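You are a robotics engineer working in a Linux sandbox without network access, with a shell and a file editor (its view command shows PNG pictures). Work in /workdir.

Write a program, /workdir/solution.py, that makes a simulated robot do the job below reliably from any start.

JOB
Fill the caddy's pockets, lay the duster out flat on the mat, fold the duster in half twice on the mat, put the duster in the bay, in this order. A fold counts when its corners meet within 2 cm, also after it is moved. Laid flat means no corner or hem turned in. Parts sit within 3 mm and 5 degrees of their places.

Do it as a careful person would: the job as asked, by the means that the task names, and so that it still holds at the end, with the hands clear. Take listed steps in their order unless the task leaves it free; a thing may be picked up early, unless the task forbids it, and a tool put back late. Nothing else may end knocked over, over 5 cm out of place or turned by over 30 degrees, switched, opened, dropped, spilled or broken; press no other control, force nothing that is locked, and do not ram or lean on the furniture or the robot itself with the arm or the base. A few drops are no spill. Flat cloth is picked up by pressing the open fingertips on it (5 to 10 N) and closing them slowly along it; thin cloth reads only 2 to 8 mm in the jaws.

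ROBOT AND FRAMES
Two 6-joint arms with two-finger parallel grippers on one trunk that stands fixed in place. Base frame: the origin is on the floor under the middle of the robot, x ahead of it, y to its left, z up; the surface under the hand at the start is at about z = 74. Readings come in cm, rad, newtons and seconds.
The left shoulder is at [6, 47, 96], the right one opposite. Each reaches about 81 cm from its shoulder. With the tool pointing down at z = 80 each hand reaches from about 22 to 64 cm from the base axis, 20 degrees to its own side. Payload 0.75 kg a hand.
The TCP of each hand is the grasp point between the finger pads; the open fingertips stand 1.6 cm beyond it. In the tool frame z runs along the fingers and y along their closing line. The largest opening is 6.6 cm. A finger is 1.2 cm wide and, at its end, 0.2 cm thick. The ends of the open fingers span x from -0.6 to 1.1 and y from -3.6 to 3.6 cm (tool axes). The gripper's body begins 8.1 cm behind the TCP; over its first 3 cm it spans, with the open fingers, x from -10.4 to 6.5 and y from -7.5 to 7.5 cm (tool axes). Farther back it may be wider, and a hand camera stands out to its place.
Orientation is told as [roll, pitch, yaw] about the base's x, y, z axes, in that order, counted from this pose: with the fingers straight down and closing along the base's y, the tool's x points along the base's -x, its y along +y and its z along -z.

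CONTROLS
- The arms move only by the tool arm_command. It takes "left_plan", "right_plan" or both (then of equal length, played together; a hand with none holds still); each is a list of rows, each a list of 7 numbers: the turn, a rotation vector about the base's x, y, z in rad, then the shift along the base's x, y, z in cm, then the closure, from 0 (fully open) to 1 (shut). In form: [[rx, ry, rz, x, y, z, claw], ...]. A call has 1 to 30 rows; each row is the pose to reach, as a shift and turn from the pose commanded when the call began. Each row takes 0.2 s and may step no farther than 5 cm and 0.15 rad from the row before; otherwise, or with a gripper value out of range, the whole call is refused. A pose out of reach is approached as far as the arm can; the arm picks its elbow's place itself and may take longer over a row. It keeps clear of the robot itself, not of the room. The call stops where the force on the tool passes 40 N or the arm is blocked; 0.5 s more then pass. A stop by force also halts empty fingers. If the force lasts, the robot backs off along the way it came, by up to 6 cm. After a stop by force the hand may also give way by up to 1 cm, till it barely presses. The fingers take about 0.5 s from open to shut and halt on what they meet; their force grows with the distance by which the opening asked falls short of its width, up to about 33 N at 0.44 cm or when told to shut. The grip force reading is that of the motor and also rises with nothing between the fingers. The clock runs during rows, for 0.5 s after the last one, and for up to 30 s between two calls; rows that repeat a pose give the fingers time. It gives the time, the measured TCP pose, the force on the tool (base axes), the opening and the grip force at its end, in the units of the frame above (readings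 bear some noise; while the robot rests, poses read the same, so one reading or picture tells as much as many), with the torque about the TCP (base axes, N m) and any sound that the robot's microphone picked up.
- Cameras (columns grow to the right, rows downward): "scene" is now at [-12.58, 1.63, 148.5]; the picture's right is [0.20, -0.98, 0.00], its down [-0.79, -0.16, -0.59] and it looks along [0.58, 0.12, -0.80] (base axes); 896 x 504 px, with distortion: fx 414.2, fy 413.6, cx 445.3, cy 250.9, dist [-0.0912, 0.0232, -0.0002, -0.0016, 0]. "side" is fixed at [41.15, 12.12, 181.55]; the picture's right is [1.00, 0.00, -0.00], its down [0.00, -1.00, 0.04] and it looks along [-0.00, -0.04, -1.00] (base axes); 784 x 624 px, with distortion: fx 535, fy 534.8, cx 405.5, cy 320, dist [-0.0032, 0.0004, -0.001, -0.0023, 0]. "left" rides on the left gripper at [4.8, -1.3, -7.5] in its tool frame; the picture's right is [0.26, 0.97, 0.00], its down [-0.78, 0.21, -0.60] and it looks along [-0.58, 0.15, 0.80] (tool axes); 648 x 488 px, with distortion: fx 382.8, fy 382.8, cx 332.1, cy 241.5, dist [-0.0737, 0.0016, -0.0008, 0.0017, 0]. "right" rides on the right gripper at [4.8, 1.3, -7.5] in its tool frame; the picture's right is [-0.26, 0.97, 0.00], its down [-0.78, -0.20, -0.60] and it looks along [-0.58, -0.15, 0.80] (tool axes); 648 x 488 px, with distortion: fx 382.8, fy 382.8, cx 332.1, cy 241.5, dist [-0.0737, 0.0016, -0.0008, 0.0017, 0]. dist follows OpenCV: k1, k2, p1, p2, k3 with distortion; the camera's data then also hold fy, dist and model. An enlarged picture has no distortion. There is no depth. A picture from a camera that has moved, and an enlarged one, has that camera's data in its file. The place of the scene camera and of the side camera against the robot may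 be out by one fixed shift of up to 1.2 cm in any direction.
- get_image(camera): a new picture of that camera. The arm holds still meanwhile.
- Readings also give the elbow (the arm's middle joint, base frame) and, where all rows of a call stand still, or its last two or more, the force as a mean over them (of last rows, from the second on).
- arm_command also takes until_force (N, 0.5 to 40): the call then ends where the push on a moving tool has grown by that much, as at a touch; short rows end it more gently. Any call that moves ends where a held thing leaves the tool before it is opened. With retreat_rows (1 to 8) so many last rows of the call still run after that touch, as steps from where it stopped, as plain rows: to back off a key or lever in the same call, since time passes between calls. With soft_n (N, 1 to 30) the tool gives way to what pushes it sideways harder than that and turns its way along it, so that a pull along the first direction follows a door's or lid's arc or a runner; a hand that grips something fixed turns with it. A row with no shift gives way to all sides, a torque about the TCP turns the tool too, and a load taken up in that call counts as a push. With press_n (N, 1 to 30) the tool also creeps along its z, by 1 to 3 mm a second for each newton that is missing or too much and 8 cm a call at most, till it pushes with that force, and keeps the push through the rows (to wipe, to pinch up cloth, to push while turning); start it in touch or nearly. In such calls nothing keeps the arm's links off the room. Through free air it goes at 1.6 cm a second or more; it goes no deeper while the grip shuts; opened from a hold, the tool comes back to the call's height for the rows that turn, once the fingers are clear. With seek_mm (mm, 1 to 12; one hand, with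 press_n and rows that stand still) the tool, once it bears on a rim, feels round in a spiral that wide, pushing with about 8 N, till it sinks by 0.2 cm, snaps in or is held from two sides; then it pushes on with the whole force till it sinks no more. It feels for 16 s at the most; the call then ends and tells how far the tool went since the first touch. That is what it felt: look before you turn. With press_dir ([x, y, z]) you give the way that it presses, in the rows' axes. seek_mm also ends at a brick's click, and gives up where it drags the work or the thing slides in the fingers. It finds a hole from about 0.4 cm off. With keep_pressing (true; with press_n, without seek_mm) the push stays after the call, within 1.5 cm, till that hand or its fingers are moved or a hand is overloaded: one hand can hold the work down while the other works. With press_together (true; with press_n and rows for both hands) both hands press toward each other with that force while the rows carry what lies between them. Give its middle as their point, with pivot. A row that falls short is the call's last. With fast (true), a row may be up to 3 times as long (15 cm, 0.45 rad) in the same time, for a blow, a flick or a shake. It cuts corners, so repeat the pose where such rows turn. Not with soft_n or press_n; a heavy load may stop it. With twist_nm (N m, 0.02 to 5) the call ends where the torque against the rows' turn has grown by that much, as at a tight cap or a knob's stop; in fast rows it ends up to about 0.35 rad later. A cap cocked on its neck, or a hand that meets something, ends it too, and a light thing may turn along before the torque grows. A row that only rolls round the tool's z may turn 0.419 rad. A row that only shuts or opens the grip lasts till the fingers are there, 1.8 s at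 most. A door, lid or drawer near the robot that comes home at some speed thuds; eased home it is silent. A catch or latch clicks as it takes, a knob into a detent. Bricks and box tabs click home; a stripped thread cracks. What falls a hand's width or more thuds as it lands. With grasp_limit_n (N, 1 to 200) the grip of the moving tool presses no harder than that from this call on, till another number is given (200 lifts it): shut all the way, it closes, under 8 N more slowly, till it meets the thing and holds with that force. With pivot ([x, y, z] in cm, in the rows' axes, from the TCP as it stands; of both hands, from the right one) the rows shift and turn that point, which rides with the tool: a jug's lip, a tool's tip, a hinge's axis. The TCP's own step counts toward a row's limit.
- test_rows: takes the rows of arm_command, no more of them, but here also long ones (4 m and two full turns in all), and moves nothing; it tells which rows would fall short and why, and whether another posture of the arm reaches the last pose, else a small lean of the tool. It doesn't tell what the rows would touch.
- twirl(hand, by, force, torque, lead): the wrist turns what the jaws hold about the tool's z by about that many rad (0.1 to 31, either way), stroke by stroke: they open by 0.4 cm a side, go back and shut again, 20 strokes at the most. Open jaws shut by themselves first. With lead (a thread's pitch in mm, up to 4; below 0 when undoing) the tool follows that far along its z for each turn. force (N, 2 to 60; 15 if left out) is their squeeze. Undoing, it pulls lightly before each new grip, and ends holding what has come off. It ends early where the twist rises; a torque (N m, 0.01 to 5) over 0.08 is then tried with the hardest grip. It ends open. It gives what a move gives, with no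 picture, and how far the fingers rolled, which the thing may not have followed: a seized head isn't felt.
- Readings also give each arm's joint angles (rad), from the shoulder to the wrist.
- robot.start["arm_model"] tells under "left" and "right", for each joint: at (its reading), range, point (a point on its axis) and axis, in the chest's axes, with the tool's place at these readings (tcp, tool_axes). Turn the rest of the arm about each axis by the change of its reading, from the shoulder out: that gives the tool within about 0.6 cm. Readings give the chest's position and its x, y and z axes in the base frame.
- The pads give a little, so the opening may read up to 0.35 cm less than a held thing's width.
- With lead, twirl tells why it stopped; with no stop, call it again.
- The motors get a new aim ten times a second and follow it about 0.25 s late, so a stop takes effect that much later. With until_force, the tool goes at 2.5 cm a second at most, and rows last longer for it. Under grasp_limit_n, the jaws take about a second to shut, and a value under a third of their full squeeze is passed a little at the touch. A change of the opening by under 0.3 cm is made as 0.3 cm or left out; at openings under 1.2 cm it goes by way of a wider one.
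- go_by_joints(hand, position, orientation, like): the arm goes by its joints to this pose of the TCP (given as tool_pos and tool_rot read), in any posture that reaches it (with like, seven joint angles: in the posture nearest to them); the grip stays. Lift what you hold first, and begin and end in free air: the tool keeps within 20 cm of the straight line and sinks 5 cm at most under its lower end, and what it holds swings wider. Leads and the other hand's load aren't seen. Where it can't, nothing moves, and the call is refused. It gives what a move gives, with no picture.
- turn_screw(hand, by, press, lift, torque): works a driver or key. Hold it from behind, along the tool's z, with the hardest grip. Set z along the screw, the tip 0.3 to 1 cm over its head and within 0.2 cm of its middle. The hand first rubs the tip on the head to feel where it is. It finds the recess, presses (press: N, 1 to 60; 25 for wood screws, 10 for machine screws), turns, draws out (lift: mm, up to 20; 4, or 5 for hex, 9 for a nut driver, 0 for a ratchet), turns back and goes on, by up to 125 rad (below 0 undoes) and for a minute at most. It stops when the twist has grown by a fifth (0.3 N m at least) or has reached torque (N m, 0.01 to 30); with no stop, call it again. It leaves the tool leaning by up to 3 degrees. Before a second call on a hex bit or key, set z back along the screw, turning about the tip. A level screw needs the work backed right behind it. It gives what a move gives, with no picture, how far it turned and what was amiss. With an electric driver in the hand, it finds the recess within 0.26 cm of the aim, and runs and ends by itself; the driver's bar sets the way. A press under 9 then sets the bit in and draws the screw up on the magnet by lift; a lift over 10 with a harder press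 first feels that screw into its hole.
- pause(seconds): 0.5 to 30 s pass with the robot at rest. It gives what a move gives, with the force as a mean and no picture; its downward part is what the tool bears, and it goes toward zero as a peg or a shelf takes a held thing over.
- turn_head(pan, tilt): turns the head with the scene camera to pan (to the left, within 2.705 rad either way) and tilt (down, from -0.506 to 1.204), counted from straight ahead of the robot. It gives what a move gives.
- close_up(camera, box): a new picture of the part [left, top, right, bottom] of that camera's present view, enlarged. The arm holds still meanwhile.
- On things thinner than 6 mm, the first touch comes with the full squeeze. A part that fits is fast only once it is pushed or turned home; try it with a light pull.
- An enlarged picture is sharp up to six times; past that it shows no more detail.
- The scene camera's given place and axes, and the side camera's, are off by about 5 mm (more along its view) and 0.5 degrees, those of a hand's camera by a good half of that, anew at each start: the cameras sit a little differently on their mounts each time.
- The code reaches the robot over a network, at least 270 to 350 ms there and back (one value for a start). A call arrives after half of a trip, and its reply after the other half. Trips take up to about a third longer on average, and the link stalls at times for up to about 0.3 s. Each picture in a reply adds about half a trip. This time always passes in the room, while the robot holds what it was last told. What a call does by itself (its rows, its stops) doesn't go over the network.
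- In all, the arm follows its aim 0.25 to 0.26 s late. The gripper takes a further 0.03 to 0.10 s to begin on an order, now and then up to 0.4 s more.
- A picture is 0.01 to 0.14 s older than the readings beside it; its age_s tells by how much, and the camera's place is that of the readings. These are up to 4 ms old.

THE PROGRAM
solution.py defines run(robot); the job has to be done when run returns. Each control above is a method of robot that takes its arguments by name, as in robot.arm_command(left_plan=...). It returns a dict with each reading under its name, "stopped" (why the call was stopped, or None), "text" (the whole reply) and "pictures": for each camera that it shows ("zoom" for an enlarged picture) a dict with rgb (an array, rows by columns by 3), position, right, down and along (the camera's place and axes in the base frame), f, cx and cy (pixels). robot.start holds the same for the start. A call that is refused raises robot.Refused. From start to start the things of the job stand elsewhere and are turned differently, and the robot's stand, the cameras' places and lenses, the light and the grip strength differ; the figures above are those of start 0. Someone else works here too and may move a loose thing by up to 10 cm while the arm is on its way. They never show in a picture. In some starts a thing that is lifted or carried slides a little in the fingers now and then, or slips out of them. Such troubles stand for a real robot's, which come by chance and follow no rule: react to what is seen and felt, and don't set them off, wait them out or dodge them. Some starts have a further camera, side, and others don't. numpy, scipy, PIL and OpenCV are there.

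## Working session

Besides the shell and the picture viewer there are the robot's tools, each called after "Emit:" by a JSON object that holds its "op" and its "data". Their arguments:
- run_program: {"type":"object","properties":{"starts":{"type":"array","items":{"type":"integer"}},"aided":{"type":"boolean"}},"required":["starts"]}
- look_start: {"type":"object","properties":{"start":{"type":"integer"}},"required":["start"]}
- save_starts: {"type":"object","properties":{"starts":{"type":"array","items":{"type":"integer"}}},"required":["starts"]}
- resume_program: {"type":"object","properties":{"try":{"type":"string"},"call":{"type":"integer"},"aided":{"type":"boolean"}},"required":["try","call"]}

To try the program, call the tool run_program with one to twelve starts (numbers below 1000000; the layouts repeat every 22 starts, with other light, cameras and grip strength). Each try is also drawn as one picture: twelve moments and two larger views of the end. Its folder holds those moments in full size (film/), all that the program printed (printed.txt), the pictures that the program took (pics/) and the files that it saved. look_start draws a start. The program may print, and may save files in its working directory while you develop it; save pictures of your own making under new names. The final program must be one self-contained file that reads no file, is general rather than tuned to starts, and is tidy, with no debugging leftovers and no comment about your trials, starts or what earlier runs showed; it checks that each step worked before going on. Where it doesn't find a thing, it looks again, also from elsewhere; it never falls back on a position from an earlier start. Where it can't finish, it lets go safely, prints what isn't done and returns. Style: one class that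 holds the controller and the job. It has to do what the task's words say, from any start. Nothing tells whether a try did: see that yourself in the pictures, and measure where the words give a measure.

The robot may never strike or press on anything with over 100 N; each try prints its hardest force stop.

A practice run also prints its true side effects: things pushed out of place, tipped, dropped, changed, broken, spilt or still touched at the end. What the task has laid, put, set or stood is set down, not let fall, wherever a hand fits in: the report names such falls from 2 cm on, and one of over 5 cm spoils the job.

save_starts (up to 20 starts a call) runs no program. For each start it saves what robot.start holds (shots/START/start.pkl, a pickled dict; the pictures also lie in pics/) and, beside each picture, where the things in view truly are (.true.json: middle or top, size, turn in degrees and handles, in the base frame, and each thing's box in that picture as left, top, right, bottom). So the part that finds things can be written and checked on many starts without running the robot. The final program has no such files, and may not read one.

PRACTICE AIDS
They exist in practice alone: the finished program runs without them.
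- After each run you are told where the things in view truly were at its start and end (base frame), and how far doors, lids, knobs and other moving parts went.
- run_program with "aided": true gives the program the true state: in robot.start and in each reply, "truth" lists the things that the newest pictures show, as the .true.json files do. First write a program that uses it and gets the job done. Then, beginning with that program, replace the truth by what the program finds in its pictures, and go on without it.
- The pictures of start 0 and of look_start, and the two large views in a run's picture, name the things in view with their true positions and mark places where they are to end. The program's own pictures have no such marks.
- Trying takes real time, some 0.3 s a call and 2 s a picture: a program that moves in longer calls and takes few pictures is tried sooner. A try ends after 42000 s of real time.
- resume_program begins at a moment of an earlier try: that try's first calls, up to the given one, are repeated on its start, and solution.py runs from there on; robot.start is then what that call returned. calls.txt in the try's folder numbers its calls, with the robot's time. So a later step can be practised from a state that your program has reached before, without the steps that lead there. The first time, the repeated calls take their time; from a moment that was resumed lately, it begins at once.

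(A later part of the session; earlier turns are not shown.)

```bash
cd /workdir; cat dev/u2.py; echo ------; cat dev/g1.py; echo ------; cat dev/dbg.py; echo -----; cat dev/pa.py; echo ----; cat dev/cl3.py
```

```text
from pa import *
import traceback
seen_strip=job.is_strip; job.is_strip=lambda sh: sh.ok
class U(P3):
    limit=4700; plan={}; far=None; pending=None; on_mat=0
    def time_spent(s): return 0. if time.time()-s.t0<s.limit else 1.
    def corners(s): return s.to_table(s.truth['duster']['own_corners'])
    def spread_of(s): C=s.corners(); return norm(C[:,None]-C[None]).max()
    def err1(s,tag):
        C=s.corners(); E=[C[b]-C[a] for a,b in zip(s.far,s.near)]; s.log[-1]['err']=(tag,s.far,s.near); s.dump(); s.note('ERR',tag,*E,'top %.1f'%(s.truth['duster']['top_z']-74)); return max(norm(e[:2]) for e in E)
    def err4(s,tag):
        C=s.corners(); o=C[s.order[0]]; s.log[-1]['err']=(tag,s.far,s.near); s.log[-1]['order']=s.order; s.dump()
        s.note('ERR',tag,'max %.1f'%s.spread_of(),'top %.1f'%(s.truth['duster']['top_z']-74),*[(C[k]-o) for k in s.order[1:]])
    def pic(s,tag,c,h=0.):
        s.tag='probe '+tag; s.scene(np.vstack([box(c,15,0.),box(c,11,h+1)])); s.err4(tag); s.tag=None
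    def mid(s): return (s.tip(L)+s.tip(R_))[:2]/2
    def call(s,c,**k):
        r=super().call(c,**k)
        if c=='go_by_joints' or 'out of reach' in r['text']: s.note('   REACH',c,[l for l in r['text'].split('\n') if 'reach' in l])
        return r
    def pinch(s,poses,*a,**k):
        ok=super().pinch(poses,*a,**k)
        if not ok: s.note('MISSED')
        return ok
    def open_further(s,d,passes): k=super().open_further(d,passes); s.note('PASS',k); return k
    def draw_onto_mat(s,sh): ok=super().draw_onto_mat(sh); s.note('PASS','draw' if ok else 'nodraw'); return ok
    def fold_lengthwise(s,poses):
        s.note('FOLD1'); C=s.corners(); o=np.argsort(-C[:,0]); s.far=sorted(o[:2],key=lambda k:-C[k,1]); s.near=sorted(o[2:],key=lambda k:-C[k,1])
        a,b=(1,0) if s.mat_hand()==L else (0,1); s.order=[s.far[a],s.near[a],s.near[b],s.far[b]]
        super().fold_lengthwise(poses); s.pending='fold1'
    def see_shape(s):
        sh=super().see_shape(); tag,s.pending=s.pending,None
        if tag=='fold1':
            e=s.err1(tag); s.note('  strip %.1f'%e,sh and (seen_strip(sh),s.is_on_mat(sh)))
            if sh: sh.ok=e<2.7 and has_shape(sh,CLOTH/2,CLOTH,2.4)
        elif tag: s.err4(tag)
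        if tag=='fold2': s.on_mat=s.spread_of(); s.note('  packet est %.1f'%s.corner_gap(sh),sh and s.is_on_mat(sh,1.5))
        return sh
    def is_neat(s,p,turns=0): return p is not None and s.spread_of()<3.6
    def swivel(s,*a): super().swivel(*a); s.pending='turned'
    def raise_ridge(s,sh): s.note('FOLD2',s.mat_hand(),sh.centre,'%.0f'%np.degrees(sh.yaw)); super().raise_ridge(sh); s.pending='ridge'
    def grip_across(s,sh):
        ok=super().grip_across(sh); s.note('  GRIP',ok,[s.opening(h) for h in SIDE]); s.pending='nogrip'
        if ok: s.pic('held',s.mid())
        return ok
    def hang_between(s,hold,c,z,**k):
        super().hang_between(hold,c,z,**k)
        if hold.width<14 and z<16: s.pic('hang',c,12.); s.note('   H',s.tip(R_)[2]-s.corners()[s.order,2],'width %.1f'%hold.width)
    def fold_across(s): super().fold_across(); s.pending='fold2'
    def scoop(s,p):
        s.note('  before scoop est %.1f'%s.corner_gap(p,1)); ok=super().scoop(p); s.note('SCOOP',ok); s.pic('scoop',p.centre); s.pending='after scoop'; return ok
    def see_in_bay(s):
        s.tag='bay'; d=super().see_in_bay(); s.tag=None; s.err4('bay'); s.pending=None
        if d: s.note('  bay est %.1f'%s.corner_gap(d,1),d.sides,d.blunt,d.centre-s.bay_centre(),'%.0f'%np.degrees(d.yaw),'over %.1f'%(np.abs((d.outline-s.bay_centre())@s.caddy[1][:2,:2])-BAY_HALF).max())
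        return d
    def cycle(s):
        for bad in range(3):
            try:
                for p in iter(s.fold_twice,None):
                    ok=s.stow(p) is not None; s.pic('end',s.bay_centre()); s.note('RESULT',ok,'mat %.1f bay %.1f'%(s.on_mat,s.spread_of()))
                break
            except Exception:
                traceback.print_exc(file=s.out); s.out.flush(); s.travel({h:[(None,None,4.)] for h in SIDE}); s.park(*SIDE)
        s.note('END')
def main(j):
    setup(j); ok=j.fill_caddy(); j.note('PARTS',ok)
    if ok: j.cycle()
def stuck(j):
    setup(j); h=L; p,R=np.array([63.9,11.6,102.4]),Rotation.from_euler('xyz',[.606,-.198,-1.784]).as_matrix()@DOWNWARD
    j.move(h,p+[-4,2,0],R); j.note(j.state['left_joint angles'])
    j.move(h,p+[2,-1,0],R,rest=2); j.note('clipped',j.state['left_joint angles'],j.arms[h].crank); j.shift(h,np.array([-5.,3,0])); j.note('back',j.state['left_joint angles'])
    r=j.call('arm_command',left_plan=[[0,0,0,2.*k,-1.2*k,0,0] for k in range(1,7)]); j.note(r['text'][:200],j.state['left_joint angles']); j.aim[h]=j.reading(h)
    j.park(*SIDE); j.note('parked',j.state['left_joint angles'],j.pose(h)[0])
    j.move(h,p+[-4,2,0],R); r=j.call('go_by_joints',hand=h,position=j.home(h).tolist(),orientation=[0,0,0],like=j.posture[h]); j.note(r['text'][:300],j.state['left_joint angles'])
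    j.aim[h]=j.reading(h); v=j.look_down(R_,j.mat.centre+[0,-46]); f=find_caddy(v,j.mat); j.note(f.quality,f.pose[0],j.locate_caddy() and j.caddy[0])
------
from u2 import *
class G(U):
    def rel(s,tag,pic=None):
        if pic is not None: s.tag='probe '+tag; s.scene(np.vstack([box(pic,13,0.),box(pic,10,5.)])); s.tag=None
        C=s.corners(); o=C[s.order[0]]; s.log[-1]['err']=(tag,s.far,s.near); s.log[-1]['order']=s.order; s.dump()
        f=lambda v:'[%5.1f %5.1f %4.1f]'%tuple(v)
        s.note('ERR %-8s'%tag,'max %.1f'%s.spread_of(),'top %.1f'%(s.truth['duster']['top_z']-74),*[f(C[k]-o) for k in s.order[1:]],'| z %.1f'%(o[2]-74),*['tip '+f(o-s.tip(h))+' r%.2f'%np.arcsin(abs(s.pose(h)[1][2,1])) for h in SIDE if s.tip(h)[2]<92])
    def here(s): return s.corners().mean(0)[:2]+[-6,-6]
    def drop(s,h,sweep,up=1.3,over=1.8,gap=2.):
        place=s.goal(h)[0]; s.travel({h:[(None,None,gap),(place+up*UP,),(place+np.r_[sweep,over],None,3.),(place+np.r_[1.2*sweep,7],)]},speed=8)
    def back_out(s,h,gap=1.6,run=4.5):
        place,axes=s.goal(h); s.travel({h:[(None,None,gap),(),(place-run*axes[:,2],),(place-run*axes[:,2]+5*UP,)]},speed=8)
    def fold2(s,h,path,release):
        start,out=s.tip(h)[:2],np.array([0,SIDE[h]]); end=np.array([max(s.mat.centre[0]-8.5,39.),s.mat.centre[1]+9*SIDE[h]])
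        s.carry({h:[(start,11.,s.goal(h)[1]),(end-22*out,16.,tool_axes(0.),-out)]},speed=10,rest=3); s.rel('hang',end-22*out)
        s.lead(h,end,0.,path[:-1]); s.rel('towed',end-7*out); s.lead(h,end,0.,path[-1:]); s.rel('down',end-7*out)
        release(h); s.park(h); p=s.see_shape(); s.rel('fold2'); return p
    def scoop2(s,p,bite=2.8,out=1.3,roll=.05,force=3,along=0.):
        gap=bite+out; inward=across(toward(p.yaw)); spot=p.corners[2:].mean(0)+(bite-gap/2)*inward+along*toward(p.yaw)
        pose=s.stance(R_,at_height(spot,.4),p.yaw,gap=gap,roll=roll); s.come_down({R_:pose},gap,5.)
        s.gather({R_:level(gap/2*inward)},.5,1,**pressing(force)); s.take_up([R_]); s.note('  scooped',s.opening(R_)); s.rel('scoop',p.centre)
    def to_bay(s,p,path,release,rolls=(.3,.6)):
        yaw,start=heading(s.caddy[1][:,0]),s.tip(R_)[:2]; end,back=s.bay_centre()+about_z(yaw)[:2,:2]@[.6,-5.7],across(toward(yaw))
        s.carry({R_:[(start+[.2*(end[0]-start[0]),-3],4.,tool_axes(p.yaw,0.,rolls[0]),back),([end[0],max(start[1]-14,end[1]+25)],6.,tool_axes(yaw,0.,rolls[1]),back)]},speed=10)
        s.rel('led',s.here()); s.lead(R_,end,yaw,path,9); s.rel('in bay',s.bay_centre()); release(R_); s.park(R_); s.rel('bay',s.bay_centre())
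F0=((19,12.5,.18),(7,8.5,.42),(1.5,3.4,.6),(0,1.2,.6))
F1=((20,12.5,.5),(12,9.5,1.),(3.2,5.5,1.25),(.6,1.3,.85))
def B(r): return [(b,h,r) for b,h in((20,7.),(8,7.),(2.5,4.6),(0,1.7))]
def strip_state(j,f='/workdir/runs/052_start10/s304.pkl'):
    j.restore(f); j.n=0; j.log=[]; j.failures=Counter(); j.began=time.monotonic(); j.posture={h:j.state[h+'_joint angles'] for h in SIDE}; j.pending=None
    j.order=[j.near[1],j.far[1],j.far[0],j.near[0]]; sh=j.see_shape(); j.order=[j.far[1],j.near[1],j.near[0],j.far[0]]; j.rel('strip'); return sh
def main(j):
    sh=strip_state(j); j.note('grip',j.grip_across(R_,sh),j.opening(R_)); j.rel('held',sh.centre); j.save('held.pkl')
    p=j.fold2(R_,F1,lambda h:j.drop(h,np.array([0,-3.5]))); j.save('packet.pkl')
    j.locate_caddy(); j.scoop2(p); j.to_bay(p,B(.6),lambda h:j.drop(h,np.array([0,-2.])))
------
import sys,time,pickle,os
from job import *
np.set_printoptions(precision=2, suppress=True, linewidth=200)
cv2.setNumThreads(1)
class Dbg(CaddyJob):
    def __init__(s,robot):
        s.out=open('log.txt','w'); s.n=0; s.t0=time.time(); s.truth={}; s.log=[]; s.tag=None
        st=robot.start
        if 'arm_model' not in st:
            s.robot=robot; return
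        s.keep(st); super().__init__(robot)
    def keep(s,r):
        for t in r.get('truth') or []: s.truth[t['name']]=t
    def call(s,c,**k):
        r=super().call(c,**k); s.n+=1; s.keep(r)
        if r.get('stopped') and 'until_force' not in k: s.note('   STOPPED '+str(r['stopped']))
        if c in('get_image','close_up'):
            P=next(iter(r['pictures'].values()))
            s.log.append(dict(n=s.n,cam=k['camera'],tag=s.tag,pic={a:b for a,b in P.items() if a!='rgb'},read={a:b for a,b in s.state.items() if a not in('pictures','text','truth')},truth=dict(s.truth),fix=s.scene_fix,arms={h:Bag(**vars(a)) for h,a in s.arms.items()},mat=s.mat,gap=dict(s.gap)))
            pickle.dump(s.log,open('log.pkl','wb'))
        return r
    def note(s,*a): print(f"[{s.n}|p{len(s.log)}|t{s.state['t']:.0f}|r{time.time()-s.t0:.0f}]",*a,file=s.out,flush=True)
    def show(s,tag,*hs):
        s.note(tag,*(f"{h[0]}: p={s.pose(h)[0]} e={s.pose(h)[0]-s.goal(h)[0]} F={s.state[h+'_wrist_force']} o={s.opening(h)} g={s.state[h+'_grasp_force']}" for h in hs))
    def side(s,pts):
        w=s.frame['side']; px=project(w,pts).reshape(-1,2); size=np.array(w.rgb.shape[1::-1])
        lo=np.clip(px.min(0),0,size-40); hi=np.clip(px.max(0),lo+39,size)
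        return s.grab('side',[int(v) for v in np.r_[lo,hi]])
    def save(s,name=None):
        d={k:v for k,v in vars(s).items() if k not in('robot','out','log','shots')}
        pickle.dump(d,open(name or f'state{s.n}.pkl','wb')); s.note('saved state')
    def restore(s,name):
        st=s.robot.start; vars(s).update(pickle.load(open(name,'rb'))); s.t0=time.time(); s.shots={h:[] for h in SIDE}
    def off(s):
        "table frame minus true frame, at the mat"
        return np.r_[s.mat.centre-np.array(s.truth['mat']['top'][:2]),0]
    def to_table(s,P):
        P=np.array(P,float); m=np.array(s.truth['mat']['top']); return (P-m)@about_z(s.mat.yaw).T+at_height(s.mat.centre,0.)
    def dus(s,tag=''):
        d=s.truth['duster']; s.note('duster',tag,d['own_corners'],'open',d['lies_open'],'top',d['top_z']); return s.to_table(d['own_corners'])
def box(c,r,h=0.):
    return at_height(np.array(c)[:2]+r*np.array([[1,1],[1,-1],[-1,1],[-1,-1.]]),h)
def loadlog(run):
    import glob
    run=sorted(glob.glob(f'/workdir/runs/{run}' if 'start' in run else f'/workdir/runs/{run}*'))[0]
    log=pickle.load(open(run+'/log.pkl','rb')); fs=[f for f in sorted(glob.glob(run+'/pics/*.png'),key=lambda f:int(os.path.basename(f).split('_')[0])) if not os.path.basename(f).startswith('000')]
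    for e,f in zip(log,fs[len(fs)-len(log):] if 0<len(fs)-len(log)<3 else fs): e['file']=f
    return log
def getview(e):
    v=view_of({**e['pic'],'rgb':cv2.imread(e['file'])[:,:,::-1].copy()}); h=e['cam']
    if h=='scene': return posed(v,v.place+e['fix'][1],e['fix'][0]@v.axes)
    if h=='side': return v
    return hand_view(e['arms'][h],Bag(view=v,reading=getread(e,h)))
def getread(e,h): return np.array(e['read'][h+'_tool_pos']),Rotation.from_euler('xyz',e['read'][h+'_tool_rot']).as_matrix()@DOWNWARD
def getpose(e,h): return true_pose(e['arms'][h],*getread(e,h))
def totable(e,P):
    m=np.array(e['truth']['mat']['top']); return (np.array(P,float)-m)@about_z(e['mat'].yaw).T+at_height(e['mat'].centre,0.)
L,R_=LEFT,RIGHT
def start_no(): 
    import re
    return int(re.search(r'start(\d+)',os.getcwd()).group(1))
def setup(j):
    f=f'/workdir/cache/{start_no()}.pkl'; os.makedirs('/workdir/cache',exist_ok=True)
    j.park(L,R_)
    if os.path.exists(f):
        j.mat,j.scene_fix,errs,j.frame['scene']=pickle.load(open(f,'rb')); j.call('turn_head',pan=-0.1,tilt=0.9)
        for h in SIDE: j.arms[h].errors=errs[h]
    else:
        assert j.find_table()
        for h in (R_,L):
            j.tag='cal'; ok=j.calibrate(h); a=j.arms[h].errors
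            j.note(h,ok,len(j.shots[h]),'%.2f'%j.refit_arm(h),np.degrees(a[:6]),a[6:12],np.degrees(a[12:])); j.park(h)
        j.frame['scene'].maps.clear()
        pickle.dump((j.mat,j.scene_fix,{h:j.arms[h].errors for h in SIDE},j.frame['scene']),open(f,'wb'))
    j.tag=None
def guarded(cls,body):
    def run(robot):
        import traceback
        j=cls(robot)
        try: body(j)
        except Exception: traceback.print_exc(file=j.out); j.out.flush(); print('EXC')
    return run
-----
from cl3 import *
TN=dict(zip([p.name for p in PARTS],['small screw pot','spare push switch','spare lock relay','fuse case','pocket torch','pocket line tester','lens cleaner bottle']))
class P3(D3):
    def tr(s,p):
        t=s.truth.get(TN[p.name]); return t and f"true {s.to_table(t['centre'])[:2]} foot {t['foot_top_z'][0]-74:.1f} yaw {t['yaw']} tilt {t['tilt']}"
    def survey(s):
        s.tag='survey'; ok=super().survey(); s.log[-1]['found']=dict(s.found); s.log[-1]['caddy']=s.caddy; s.dump(); s.save(f's{s.n}.pkl')
        s.note('SURVEY',''.join('S' if s.is_seated(p) else '-' if p.name not in s.found else 'u' if s.found[p.name][1][2,2]>.9 else 'F' for p in PARTS),s.caddy and s.caddy[0][:2])
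        for p in PARTS:
            t=s.truth.get(TN[p.name])
            if t and (p.name not in s.found or t['tilt']>3 or norm(placed(s.found[p.name],p.height/2*UP)-s.to_table(t['centre']))>.3): s.note('   !!',p.name,s.found.get(p.name,[0])[0],s.tr(p))
        return ok
    def move_part(s,pl):
        s.note('MOVE',pl.part.name,pl.hand,'seat' if pl.rim else 'aside',f'cost {pl.cost:.1f} lean {np.degrees(np.arcsin(-pl.grip[1][2,0])):.0f} w {pl.width}',s.found[pl.part.name][0][:2],pl.target[0][:2]); s.tag='pick '+pl.part.name; super().move_part(pl)
    def pick(s,pl):
        h=super().pick(pl); s.note('  picked',h,pl.held and pl.held[0]-undone(pl.grip)[0],s.opening(pl.hand),s.tr(pl.part)); s.tag='put '+pl.part.name; return h
    def check_hold(s,pl,v):
        held=pl.held; h=super().check_hold(pl,v); s.log[-1].update(held=held,held2=pl.held,caddy=s.caddy,hand=pl.hand); s.dump(); return h
    def put(s,pl,*a):
        ok=super().put(pl,*a); s.note('  put',ok,s.opening(pl.hand)); return ok
    def recognise(s,v,h):
        old=set(s.found); super().recognise(v,h)
        if s.log[-1]['cam']!='scene': s.note('  handlook',set(s.found)-old)
----
from dbg import *
import job
class D3(Dbg):
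    def play(s,rows,o):
        ok=super().play(rows,o)
        if 'short' in s.state['text']: s.note('   SHORT',' | '.join(l for l in s.state['text'].split('\n') if 'short' in l)[:300])
        return ok
    def take_up(s,hs):
        super().take_up(hs); s.note('  up',*[f"{h[0]} {s.tip(h)} o={s.opening(h)} g={s.state[h+'_grasp_force']}" for h in hs])
    def come_down(s,poses,*a):
        super().come_down(poses,*a)
        for h,(p,R) in poses.items(): s.plan.setdefault(h,p+tip_offset(R)); s.plan.setdefault(h+'y',R[:,1])
        s.dump()
        s.note('  at',*[f"{h[0]} e={s.pose(h)[0]-p} lean={np.degrees(np.arcsin(-R[2,0])):.0f} F={s.state[h+'_wrist_force'][2]}" for h,(p,R) in poses.items()])
    def smooth_out(s,hs,*a):
        s.note('  down',*[f"{h[0]} {s.tip(h)} o={s.opening(h)}" for h in hs]); super().smooth_out(hs,*a)
    def pull_taut(s,hold,*a):
        super().pull_taut(hold,*a); s.note('  width %.1f'%hold.width)
    def best_pair(s,*a):
        b=super().best_pair(*a); s.note('pair',b and (round(b.merit,2),b.way)); return b
    def see_duster(s):
        d=super().see_duster(); s.plan={}
        if d is None: s.note('LOOK none'); return d
        s.log[-1]['plan']=s.plan; s.log[-1]['laid']=s.laid; s.log[-1]['tag']='duster'; s.dump()
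        r=d.shape; t=s.truth.get('duster'); x=''
        if t:
            C=np.array(t['own_corners']); D=norm(C[:,None]-C[None]); x=f'true {t["lies_open"]} top {t["top_z"]-74:.1f} {[round(float(D[i,k]),1) for i,k in((0,1),(1,2),(2,3),(3,0),(0,2),(1,3))]}'
        s.note(f'LOOK {d.area/CLOTH**2:.2f} at',r.centre-s.mat.centre,r.sides,'%.0f'%np.degrees(r.yaw),r.blunt,'%.2f %.2f'%(r.stray,r.skew),x); s.save(f's{s.n}.pkl'); return d
    def dump(s): pickle.dump(s.log,open('log.pkl','wb'))
    def save(s,name):
        for v in s.frame.values(): v.maps.clear()
        pickle.dump({k:v for k,v in vars(s).items() if k not in('robot','out','log','shots')},open(name,'wb'))
```

```bash
cd /workdir; cat src/d_ctrl.py; sed -n 1,110p src/a_geom.py
```

```text
# ---------------------------------------------------------------- the job

class CaddyJob:
    """The controller of the two arms and the cameras, and the job that they do."""

    def __init__(self, robot):
        self.robot = robot
        self.state = robot.start
        chest = np.array(self.state["chest position"], float)
        self.arms = {hand: arm_shape(self.state["arm_model"][hand], chest, SIDE[hand]) for hand in SIDE}
        self.aim = {hand: self.reading(hand) for hand in SIDE}
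        self.gap = {hand: self.state[hand + "_opening"] for hand in SIDE}
        self.posture = {hand: [float(angle) for angle in self.state[hand + "_joint angles"]] for hand in SIDE}
        self.frame = {name: view_of(picture) for name, picture in self.state["pictures"].items()}
        self.scene_fix = (np.eye(3), np.zeros(3))
        self.shots = {hand: [] for hand in SIDE}
        self.mat = None
        self.caddy = None
        self.found = {}
        self.doubted = set()
        self.handled = Counter()
        self.failures = Counter()
        self.laid = None
        self.dice = np.random.default_rng(0)
        self.began = time.monotonic()

    # ------------------------------------------------------------ moving

    def call(self, control, **arguments):
        try:
            reply = getattr(self.robot, control)(**arguments)
        except self.robot.Refused as refusal:
            return {"stopped": "refused", "text": str(refusal)}
        if "left_tool_pos" in reply:
            self.state = reply
        return reply

    def note(self, text):
        print(text)

    def reading(self, hand):
        return (np.array(self.state[hand + "_tool_pos"], float),
                Rotation.from_euler("xyz", self.state[hand + "_tool_rot"]).as_matrix() @ DOWNWARD)

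    def pose(self, hand):
        """Where the tool really is."""
        return true_pose(self.arms[hand], *self.reading(hand))

    def goal(self, hand):
        """Where the tool is told to be; it trails this by friction and load."""
        return true_pose(self.arms[hand], *self.aim[hand])

    def opening(self, hand):
        return self.state[hand + "_opening"]

    def travel(self, paths, speed=18.0, rows=1, rest=0, **options):
        """Lead hands through waypoints (place, axes, gap); None keeps a value. True unless stopped."""
        route = [{hand: (*self.goal(hand), self.gap[hand]) for hand in paths}]
        for points in zip(*paths.values()):
            ends = {hand: [old if new is None else new for old, new in zip(route[-1][hand], (*point, None, None, None))]
                    for hand, point in zip(paths, points)}
            route += rows_between(self.arms, route[-1], ends, speed * ROW_TIME, 0.13, rows)
        plan, last = [], {hand: (*self.aim[hand], self.gap[hand]) for hand in paths}
        for row in route[1:]:
            ends = {hand: (*motor_pose(self.arms[hand], place, axes), gap) for hand, (place, axes, gap) in row.items()}
            plan += rows_between(self.arms, last, ends, 4.9, 0.146, 1)
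            last = ends
        plan += plan[-1:] * rest
        return all(self.play(plan[first:first + 30], options) for first in range(0, len(plan), 30))

    def play(self, rows, options):
        plans = {hand + "_plan": [] for hand in rows[0]}
        for row in rows:
            for hand, (place, axes, gap) in row.items():
                change = np.r_[turn_of(axes @ self.aim[hand][1].T), place - self.aim[hand][0]]
                plans[hand + "_plan"].append([*change.tolist(), float(np.clip(1 - gap / FULL_GAP, 0, 1))])
        reply = self.call("arm_command", **plans, **options)
        stopped = reply["stopped"] or "out of reach" in reply["text"]
        if stopped:
            self.call("pause", seconds=0.5)
        for hand, (place, axes, gap) in rows[-1].items():
            self.aim[hand] = self.reading(hand) if stopped else (place, axes)
            self.gap[hand] = gap
        return not stopped

    def move(self, hand, place=None, axes=None, gap=None, **options):
        return self.travel({hand: [(place, axes, gap)]}, **options)

    def shift(self, hand, offset, **options):
        return self.move(hand, self.goal(hand)[0] + offset, **options)

    def making_up(self, hand, pose):
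        """The command for a pose, with what the tool now lacks of its command added."""
        now, goal = self.pose(hand), self.goal(hand)
        return goal[0] + pose[0] - now[0], pose[1] @ now[1].T @ goal[1]

    def steer(self, hand, pose, **options):
        return self.move(hand, *self.making_up(hand, pose), rest=1, **options)

    def home(self, hand):
        return self.arms[hand].shoulder + [24.0, 6.0 * SIDE[hand], 6.0]

    def way_home(self, hand):
        place, axes = self.goal(hand)
        return [(np.r_[place[:2], max(place[2], TABLE + 15)], axes), (), (self.home(hand), tool_axes(0.0), FULL_GAP)]

    def park(self, *hands):
        """Take hands up and out of the scene camera's view of the table; by its joints, an arm that is stuck."""
        self.travel({hand: self.way_home(hand) for hand in hands}, speed=22, rest=1)
        for hand in hands:
            if norm(self.pose(hand)[0] - self.home(hand)) > 8:
                self.travel({hand: self.way_home(hand)}, speed=22, rest=1)
            if norm(self.pose(hand)[0] - self.home(hand)) > 8:
                self.call("go_by_joints", hand=hand, position=self.home(hand).tolist(), orientation=[0, 0, 0],
                          like=self.posture[hand])
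            if norm(self.reading(hand)[0] - self.aim[hand][0]) > 1.2:
                self.call("pause", seconds=0.5)
                self.aim[hand] = self.reading(hand)

    # ------------------------------------------------------------ looking

    def grab(self, camera, box=None):
        if box is None:
            self.frame[camera] = view_of(self.call("get_image", camera=camera)["pictures"][camera])
            return self.frame[camera]
        return view_of(self.call("close_up", camera=camera, box=box)["pictures"]["zoom"])

    def levelled(self, view):
        rotation, shift = self.scene_fix
        return posed(view, view.place + shift, rotation @ view.axes)

    def scene(self, points=None):
        """A picture of the scene camera: all of its view, or enlarged round these points."""
        if points is None:
            return self.levelled(self.grab("scene"))
        whole = self.levelled(self.frame["scene"])
        pixels = project(whole, points).reshape(-1, 2)
        size = np.array(whole.rgb.shape[1::-1])
        low = np.clip(pixels.min(0), 0, size - 40)
        high = np.clip(pixels.max(0), low + 39, size)
        return self.levelled(self.grab("scene", [int(value) for value in np.r_[low, high]]))

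    def shoot(self, hand):
        return Bag(view=self.grab(hand), reading=self.reading(hand))

    def glance(self, hand):
        return hand_view(self.arms[hand], self.shoot(hand))

    # ------------------------------------------------------------ calibrating

    def find_table(self):
        """Face the mat and level the scene camera on it."""
        for pan, tilt in ((-0.1, 0.9), (0.4, 0.8), (-0.6, 0.8), (0.0, 0.6)):
            self.call("turn_head", pan=pan, tilt=tilt)
            self.call("pause", seconds=0.5)
            self.mat = find_mat(self.scene())
            if self.mat is None:
                continue
            view = self.scene(at_height(square(self.mat.centre, 22), 0.0))
            found = align_to_mat(view, self.mat, at_height(self.mat.centre, 0.0), True)
            if found:
                self.scene_fix = (found[0].axes @ view.axes.T, found[0].place - view.place)
                return True
        return False

    def mat_viewpoints(self, hand, count):
        """Poses, as unlike one another as can be, from which the hand's camera sees the mat."""
        arm, rng, poses = self.arms[hand], np.random.default_rng(0), []
        for _ in range(4000):
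            place = at_height(self.mat.centre + rng.uniform([-22, -40], [12, 40]), rng.uniform(17, 27))
            axes = tool_axes(heading(place - arm.shoulder) + rng.uniform(-1.3, 1.3), rng.uniform(-0.3, 0.7))
            sight = axes @ [-0.45, 0, 0.89]
            spot = place[:2] - sight[:2] * (place[2] - TABLE + 3) / sight[2]
            if (np.abs(spot - self.mat.centre).max() < 14 and place[0] > 27 and place[1] * SIDE[hand] > -14
                    and reaches(arm, place, axes, 1.5)):
                poses.append((place, axes))
        angles = np.array([inverse(arm, *pose) for pose in poses]) * [2, 1, 1, 1, 1, 0.6]
        chosen = [int(norm(angles - np.median(angles, 0)).argmin())]
        while len(chosen) < count:
            chosen.append(int(norm(angles[:, None] - angles[chosen]).min(1).argmax()))
        order = chosen[:1]
        while len(order) < count:
            order.append(min(set(chosen) - set(order), key=lambda k: norm(angles[k] - angles[order[-1]])))
        return [poses[k] for k in order]

    def refit_arm(self, hand):
        """Find the joint offsets, base shift and camera mount that explain all pictures of the mat."""
        arm, shots = self.arms[hand], self.shots[hand]
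        doubt = np.repeat([0.04, 0.04, 0.9, 0.3, 0.006], 3)

        def residuals(errors):
            parts = [errors / doubt]
            for shot in shots:
                view = hand_view(arm, shot, errors)
                parts += [turn_of(view.axes @ shot.true.axes.T) / 0.0015, (view.place - shot.true.place) / 0.06]
            return np.concatenate(parts)

        fit = least_squares(residuals, arm.errors, loss="soft_l1", f_scale=2.0, x_scale=doubt)
        arm.errors = fit.x
        return float(np.median(np.abs(fit.fun[15:])))

    def calibrate(self, hand):
        arm = self.arms[hand]
        for place, axes in self.mat_viewpoints(hand, 8):
            self.move(hand, place, axes, FULL_GAP, speed=22, rest=3)
            shot = self.shoot(hand)
            found = align_to_mat(hand_view(arm, shot), self.mat, self.pose(hand)[0], len(self.shots[hand]) < 3)
            if found:
                shot.true = found[0]
                self.shots[hand].append(shot)
                spread = self.refit_arm(hand)
        return len(self.shots[hand]) >= 5 and spread < 1.5
"""Fill the service caddy, then lay the duster flat, fold it twice and stow it in the bay.

Lengths are in cm and angles in rad. All places are told in a table frame: the base frame as the
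scene camera sees it once that camera has been levelled on the cutting mat. Each arm is calibrated
into the same frame from its hand camera's pictures of the mat.
"""
import time
from collections import Counter
from functools import lru_cache, partial
from itertools import chain, permutations, product
from operator import attrgetter, itemgetter
from types import SimpleNamespace as Bag

import cv2
import numpy as np
from scipy import ndimage
from scipy.optimize import least_squares
from scipy.spatial.distance import cdist
from scipy.spatial.transform import Rotation

LEFT, RIGHT = "left", "right"
SIDE = {LEFT: 1.0, RIGHT: -1.0}
UP = np.array([0.0, 0.0, 1.0])
TABLE = 74.0
DOWNWARD = np.diag([-1.0, 1.0, -1.0])
FULL_GAP = 6.59
TIP = np.array([0.3, 0.0, 1.65])
HAND_CAMERA = np.array([4.8, 0.0, -7.5])
ROW_TIME = 0.2
MAT_HALF, MAT_CELL = 18.5, 37.0 / 8.5


# ---------------------------------------------------------------- geometry

def turn(vector):
    return cv2.Rodrigues(np.asarray(vector, float))[0]


def turn_of(matrix):
    return Rotation.from_matrix(matrix).as_rotvec()


def about_y(angle):
    c, s = np.cos(angle), np.sin(angle)
    return np.array([[c, 0, s], [0, 1, 0], [-s, 0, c]])


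def about_z(angle):
    c, s = np.cos(angle), np.sin(angle)
    return np.array([[c, -s, 0], [s, c, 0], [0, 0, 1]])


def wrap(angle, period=2 * np.pi):
    return (angle + period / 2) % period - period / 2


def norm(vectors):
    return np.linalg.norm(vectors, axis=-1)


def unit(vectors):
    vectors = np.asarray(vectors, float)
    return vectors / np.maximum(norm(vectors), 1e-9)[..., None]


def heading(vector):
    return float(np.arctan2(vector[1], vector[0]))


def toward(angle):
    return np.array([np.cos(angle), np.sin(angle)])


def across(vectors):
    """The plane vectors turned a quarter to the left."""
    vectors = np.asarray(vectors, float)
    return np.stack([-vectors[..., 1], vectors[..., 0]], -1)


def at_height(points, height):
    """The plane points raised to this height over the table."""
    points = np.asarray(points, float)[..., :2]
    return np.concatenate([points, np.broadcast_to(TABLE + height, points.shape[:-1])[..., None]], -1)


def square(centre, half, yaw=0.0):
    """Corners of a rectangle, counter-clockwise from the one at +x, +y."""
    return np.asarray(centre)[:2] + (np.array([[1, 1], [-1, 1], [-1, -1], [1, -1]]) * half) @ about_z(yaw)[:2, :2].T


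def level(vector):
    return np.r_[vector[:2], 0.0]


def tool_axes(yaw, lean=0.0, roll=0.0):
    """A tool that faces yaw and closes across it, with its fingers leaning forward and rolled to the left."""
    return about_z(yaw) @ turn([roll, 0, 0]) @ about_y(np.pi - lean)


# ---------------------------------------------------------------- kinematics

def arm_shape(model, chest, side):
    """Link lengths of an arm, with room for the errors that the calibration finds."""
    point, tcp = np.array(model["point"]), np.array(model["tcp"])
    upper = point[3] - point[1]
    slope = np.arctan2(upper[:2] @ toward(-side * model["at"][0]), upper[2])
    return Bag(side=side, shoulder=point[1] + chest, upper=norm(upper), crank=slope - model["at"][1],
               fore=norm(point[5] - point[3]), hand=norm(tcp - point[5]),
               limits=np.delete(np.array(model["range"]), 2, 0), errors=np.zeros(15))
```

```bash
cd /workdir; cat dev/t42.py; echo ----; cat dev/fake.py; echo ----; cat dev/t41.py; sed -n 110,215p src/a_geom.py; grep -n "FLOOR\|WALL\|BAY_" src/c_parts.py | head -20; grep -n "def look_down" -A22 src/e_caddy.py; grep -n "def blocks" -A14 src/e_caddy.py
```

```text
"reach of fold paths per layout"
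import sys; sys.path.insert(0,'/workdir/dev')
from fake import *
Fake.Refused=ValueError
def mk(n):
    os.makedirs(f'/tmp/f_start{n}',exist_ok=True); os.chdir(f'/tmp/f_start{n}')
    r=Fake(n,[]); j=Dbg(r); j.mat,j.scene_fix,errs,j.frame['scene']=pickle.load(open(f'/workdir/cache/{n}.pkl','rb'))
    for h in SIDE: j.arms[h].errors=errs[h]
    return j
def dev(j,h,pt):
    p,R=j.reaching(h,*pt); return '%4.1f/%.2f'%(norm(p+tip_offset(R)-at_height(pt[0],pt[1])),norm(turn_of(R@pt[2].T)))
if __name__=='__main__':
  for n in (0,1,7,6,14,9,10):
    j=mk(n); end=np.array([max(j.mat.centre[0]-14,34.),j.work_centre()[1]]); hold=Bag(facing=True,width=25.5); print('start',n,j.mat.centre)
    for t in(0,.45,.85):
        P=j.apart(hold,[(end+[b,0],z) for b,z in((25,15.5),(22,12.5),(19,15.5),(14,11),(8.5,9),(1.5,4.5),(0,3.2),(0,1))],t)
        for h in SIDE: print('  f1',t,h[0],*[dev(j,h,p) for p in P[h]])
    for off in(12,16):
      end=np.maximum(j.mat.centre-[9.5,off],[38,-18])
      for path in (((22,16,0),(19,12.5,.18),(7,8.5,.42),(1.5,3.4,.6),(0,1.2,.6)),((24,16,.6),(21,12,.8),(12,9,1.1),(3.2,5.5,1.25),(1.5,3.2,1.1),(.6,1.3,.85))):
        print('  f2',end,*[dev(j,R_,(end+[0,b],z,tool_axes(0.,0.,r),(0,1))) for b,z,r in path])
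----
"a kinematic stand-in for the robot, to catch errors in dev code"
import sys; sys.path.insert(0,'/workdir/dev')
from dbg import *
class Fake:
    def __init__(s,n,pics):
        s.start=pickle.load(open(f'/workdir/shots/{n}/start.pkl','rb')); s.st={k:v for k,v in s.start.items() if k!='pictures'}; s.pics=pics; s.rows=0
    def reply(s,**k): return {**s.st,'stopped':None,'text':'','pictures':{},**k}
    def arm_command(s,**k):
        for h in SIDE:
            if h+'_plan' in k:
                P=np.array(k[h+'_plan']); assert len(P)<=30; D=np.diff(np.vstack([np.zeros(7),P]),axis=0); assert norm(D[:,3:6]).max()<5.01
                r=P[-1]; s.st[h+'_tool_pos']=np.array(s.st[h+'_tool_pos'])+r[3:6]
                s.st[h+'_tool_rot']=(Rotation.from_rotvec(r[:3])*Rotation.from_euler('xyz',s.st[h+'_tool_rot'])).as_euler('xyz')
                s.st[h+'_opening']=max(.4,(1-r[6])*FULL_GAP); s.st[h+'_grasp_force']=30
        s.st['t']+=.2*len(P)+.9; return s.reply()
    def pause(s,seconds): return s.reply()
    def turn_head(s,**k): return s.reply()
    def get_image(s,camera,**k):
        e=s.pics[0]; return s.reply(pictures={camera:{**e['pic'],'rgb':cv2.imread(e['file'])[:,:,::-1].copy()}},truth=list(e['truth'].values()))
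    def close_up(s,camera,box):
        r=s.get_image(camera); r['pictures']['zoom']=r['pictures'][camera]; return r
def fake(cls,n,run,calls):
    os.makedirs(f'/tmp/f_start{n}',exist_ok=True); os.chdir(f'/tmp/f_start{n}')
    E={e['n']:e for e in loadlog(run)}; r=Fake(n,[E[calls[0]]]); j=cls(r); e=E[calls[0]]
    j.mat,j.scene_fix,j.arms=e['mat'],e['fix'],e['arms']; j.frame['scene']=pickle.load(open(f'/workdir/cache/{n}.pkl','rb'))[3]; j.plan={}; j.park(L,R_)
    return j,r,E
----
import sys; sys.path.insert(0,'/workdir/dev')
from fake import *
from g1 import *
Fake.Refused=ValueError
j,r,E=fake(G,10,'052_start10',[304]); j.truth=E[304]['truth']; j.locate_caddy=lambda:True
o=j.restore
def rs(f): rb,out=j.robot,j.out; o(f); j.robot=rb; j.out=out
j.restore=rs; j.save=lambda *a:None
main(j); print(open('log.txt').read()[-1500:])


def forward(arm, q):
    swing, elbow = about_z(-arm.side * q[0]), q[1] + q[2]
    axes = swing @ about_y(elbow) @ about_z(-arm.side * q[3]) @ about_y(q[4]) @ about_z(-arm.side * q[5])
    wrist = (arm.upper * about_y(q[1] + arm.crank) + arm.fore * about_y(elbow))[:, 2]
    return arm.shoulder + swing @ wrist + arm.hand * axes[:, 2], axes


def inverse(arm, place, axes, spare=1e-3):
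    """Joint angles with the elbow up and the wrist bent down; a stretched arm if out of reach."""
    wrist = place - arm.hand * axes[:, 2] - arm.shoulder
    span = min(norm(wrist), arm.upper + arm.fore - spare)
    slope = np.arctan2(norm(wrist[:2]), wrist[2])
    up = np.arccos(np.clip((arm.upper ** 2 + span ** 2 - arm.fore ** 2) / (2 * arm.upper * span), -1, 1))
    down = np.arccos(np.clip((arm.fore ** 2 + span ** 2 - arm.upper ** 2) / (2 * arm.fore * span), -1, 1))
    rest = (about_z(heading(wrist)) @ about_y(slope + down)).T @ axes
    return np.array([-arm.side * heading(wrist), slope - up - arm.crank, up + down + arm.crank,
                     -arm.side * np.arctan2(rest[1, 2], rest[0, 2]), np.arccos(np.clip(rest[2, 2], -1, 1)),
                     -arm.side * np.arctan2(rest[2, 1], -rest[2, 0])])


def true_pose(arm, place, axes, errors=None):
    """Where the tool really is when the motors read this pose."""
    errors = arm.errors if errors is None else errors
    place, axes = forward(arm, inverse(arm, place, axes) + errors[:6])
    return place + errors[6:9], axes


def motor_pose(arm, place, axes):
    """What the motors must read for the tool to be really at this pose, or as near as the arm reaches."""
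    q = inverse(arm, place - arm.errors[6:9], axes, 0.9) - arm.errors[:6]
    return forward(arm, np.clip(q, arm.limits[:, 0] + 0.09, arm.limits[:, 1] - 0.03))


def reaches(arm, place, axes, spare=1.2, twist=1.9):
    """Whether the arm takes this pose clear of its limits and of a straight wrist."""
    place = place - arm.errors[6:9]
    if norm(place - arm.hand * axes[:, 2] - arm.shoulder) > arm.upper + arm.fore - spare:
        return False
    q = inverse(arm, place, axes) - arm.errors[:6]
    inside = np.all(q > arm.limits[:, 0] + 0.12) and np.all(q < arm.limits[:, 1] - [0.12, 0.06, 0.12, 0.12, 0.12, 0.12])
    return bool(inside and q[4] > 0.25 and abs(q[3]) < twist)


def rows_between(arms, starts, ends, stride, twist, least):
    """Even steps from one (place, axes, gap) of each hand to another, none longer than given.

    The tools go straight, and turn the way that their joints can follow.
    """
    angles = {hand: [inverse(arms[hand], *pose[:2]) for pose in (starts[hand], ends[hand])] for hand in starts}

    def between(hand, part):
        (place, _, gap), (q, end_q) = starts[hand], angles[hand]
        return (place + part * (ends[hand][0] - place), forward(arms[hand], q + part * (end_q - q))[1],
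                gap + part * (ends[hand][2] - gap))

    count = least
    for hand in starts:
        axes = [between(hand, part)[1] for part in np.linspace(0, 1, 7)]
        swing = 6 * max(norm(turn_of(after @ before.T)) for before, after in zip(axes, axes[1:]))
        count = max(count, norm(ends[hand][0] - starts[hand][0]) / stride, swing / twist)
    count = int(np.ceil(count - 1e-6))
    return [{hand: between(hand, part) for hand in starts} for part in np.arange(1, count + 1) / count]


def run_up(arm, place, axes):
    """Waypoints down to a pose that leave each joint running one fixed way, so that its friction repeats."""
    q = inverse(arm, place, axes)
    rise = inverse(arm, place + 1.5 * UP, axes) - q
    return [forward(arm, q + np.where(rise > -1e-3, 1, -1) * np.maximum(np.abs(rise), 0.022)), (), (place, axes)]


@lru_cache(None)
def hull_of(gap):
    """Points on the gripper's outside in the tool frame; the first eight are the finger ends."""
    points = []
    for z in (1.65, 0.8, *np.arange(0.0, -7.1, -1.0)):
        half, thick = min(0.6 + 0.27 * (1.7 - z), 2.4), min(0.25 + 0.52 * (1.7 - z), 4.0)
        points += [[0.3 + x, side * (gap / 2 + y), z] for x in np.linspace(-half, half, 2 if z > 0 else 4)
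                   for side in (-1, 1) for y in np.linspace(0, thick, 2 if z > -2 else 3)]
    blocks = [((-2, -0.5, 1, 2.5), np.linspace(-7.5, 7.5, 11), (-8, -11)),
              ((3.7, 5.1, 6.5), np.linspace(-2.7, 2.7, 5), (-5.6, -7.1, -8.6)),
              (np.linspace(-12, -3.5, 7), np.linspace(-3, 3, 5), (-8, -11.5, -15)),
              ((-4, 0, 4), (-4, 0, 4), (-15, -20, -23))]
    return np.array(points + [[x, y, z] for xs, ys, zs in blocks for x in xs for y in ys for z in zs], float)


def body(place, axes, gap):
    return place + hull_of(gap) @ axes.T


def tip_offset(axes):
    """From the TCP to the point midway between the fingertips' lowest edges."""
    return axes @ (TIP + [0.6 * np.clip(-axes[2, 0] / 0.2, -1, 1), 0, 0])


def tip_pose(spot, axes):
    return spot - tip_offset(axes), axes


# ---------------------------------------------------------------- cameras

def view_of(picture):
    u, _, vt = np.linalg.svd(np.stack([picture["right"], picture["down"], picture["along"]], 1))
    return Bag(rgb=picture["rgb"], axes=u @ vt, place=np.array(picture["position"], float),
9:CADDY_HALF, CADDY_WALL, CADDY_HEIGHT = np.array([16.77, 10.63]), 0.3, 2.4
10:DIVIDER, FLOOR, RIM, RIM_WIDTH = -2.9, 0.4, 2.0, 0.38
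11:BAY_MIDDLE, BAY_HALF = 6.8, np.array([9.4, 10.2])
303:    (deep, wide), thin = CADDY_HALF, CADDY_WALL / 2
304:    blocks = [([0, 0], CADDY_HALF, FLOOR)] + [(part.pocket, part.foot + RIM_WIDTH, RIM) for part in PARTS]
57:    def look_down(self, hand, spot):
58-        """The hand camera's picture of a spot on the bench, seen between the fingers, or None."""
59-        pose = self.viewpoint(hand, spot, (-13.5, 3 * SIDE[hand], 33))
60-        if pose is None:
61-            return None
62-        self.move(hand, *pose, FULL_GAP, speed=22, rest=3)
63-        view = self.glance(hand)
64-        self.park(hand)
65-        return view
66-
67-    def survey(self):
68-        """Find the caddy and the parts, with the hand's camera where the scene camera leaves a doubt."""
69-        view = self.locate_caddy()
70-        if view is None:
71-            return False
72-        hints, self.found = self.found, {}
73-        self.recognise(view, hints)
74-        hints.update({name: self.found.pop(name) for name in self.doubted if name in self.found})
75-        self.doubted.clear()
76-        spots = [pose[0] for name, pose in hints.items() if name not in self.found]
77-        spots += [self.mat.centre + [x, y] for y in (-26, -54, 2) for x in (-18, -6, 6, 17)]
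78-        if len(self.found) < len(PARTS):
79-            for pose in filter(None, (self.viewpoint(RIGHT, spot) for spot in spots)):
89:    def blocks(self, besides=None):
90-        """All that stands on the bench, as blocks (pose, half widths, height)."""
91-        parts = [part for part in PARTS if part.name in self.found and part is not besides]
92-        return [(self.found[part.name], part.half, part.height) for part in parts] + caddy_blocks(self.caddy)
93-
94-    def room(self, pose, gap, blocks):
95-        """How far the gripper keeps from the blocks; below zero where it can't be at all."""
96-        points = body(*pose, gap)
97-        return clearance(points, blocks) if self.is_clear(*pose, gap) and points[:, 2].min() > TABLE + 0.1 else -1.0
98-
99-    def pose_cost(self, hand, pose, gap, blocks):
100-        """How awkward a pose is for the arm and among the blocks; infinite if it won't do."""
101-        arm = self.arms[hand]
102-        room = self.room(pose, gap, blocks) if reaches(arm, *pose, 1.5) else -1.0
103-        if room < 0.15 or not reaches(arm, pose[0] + 3 * UP, pose[1]):
```

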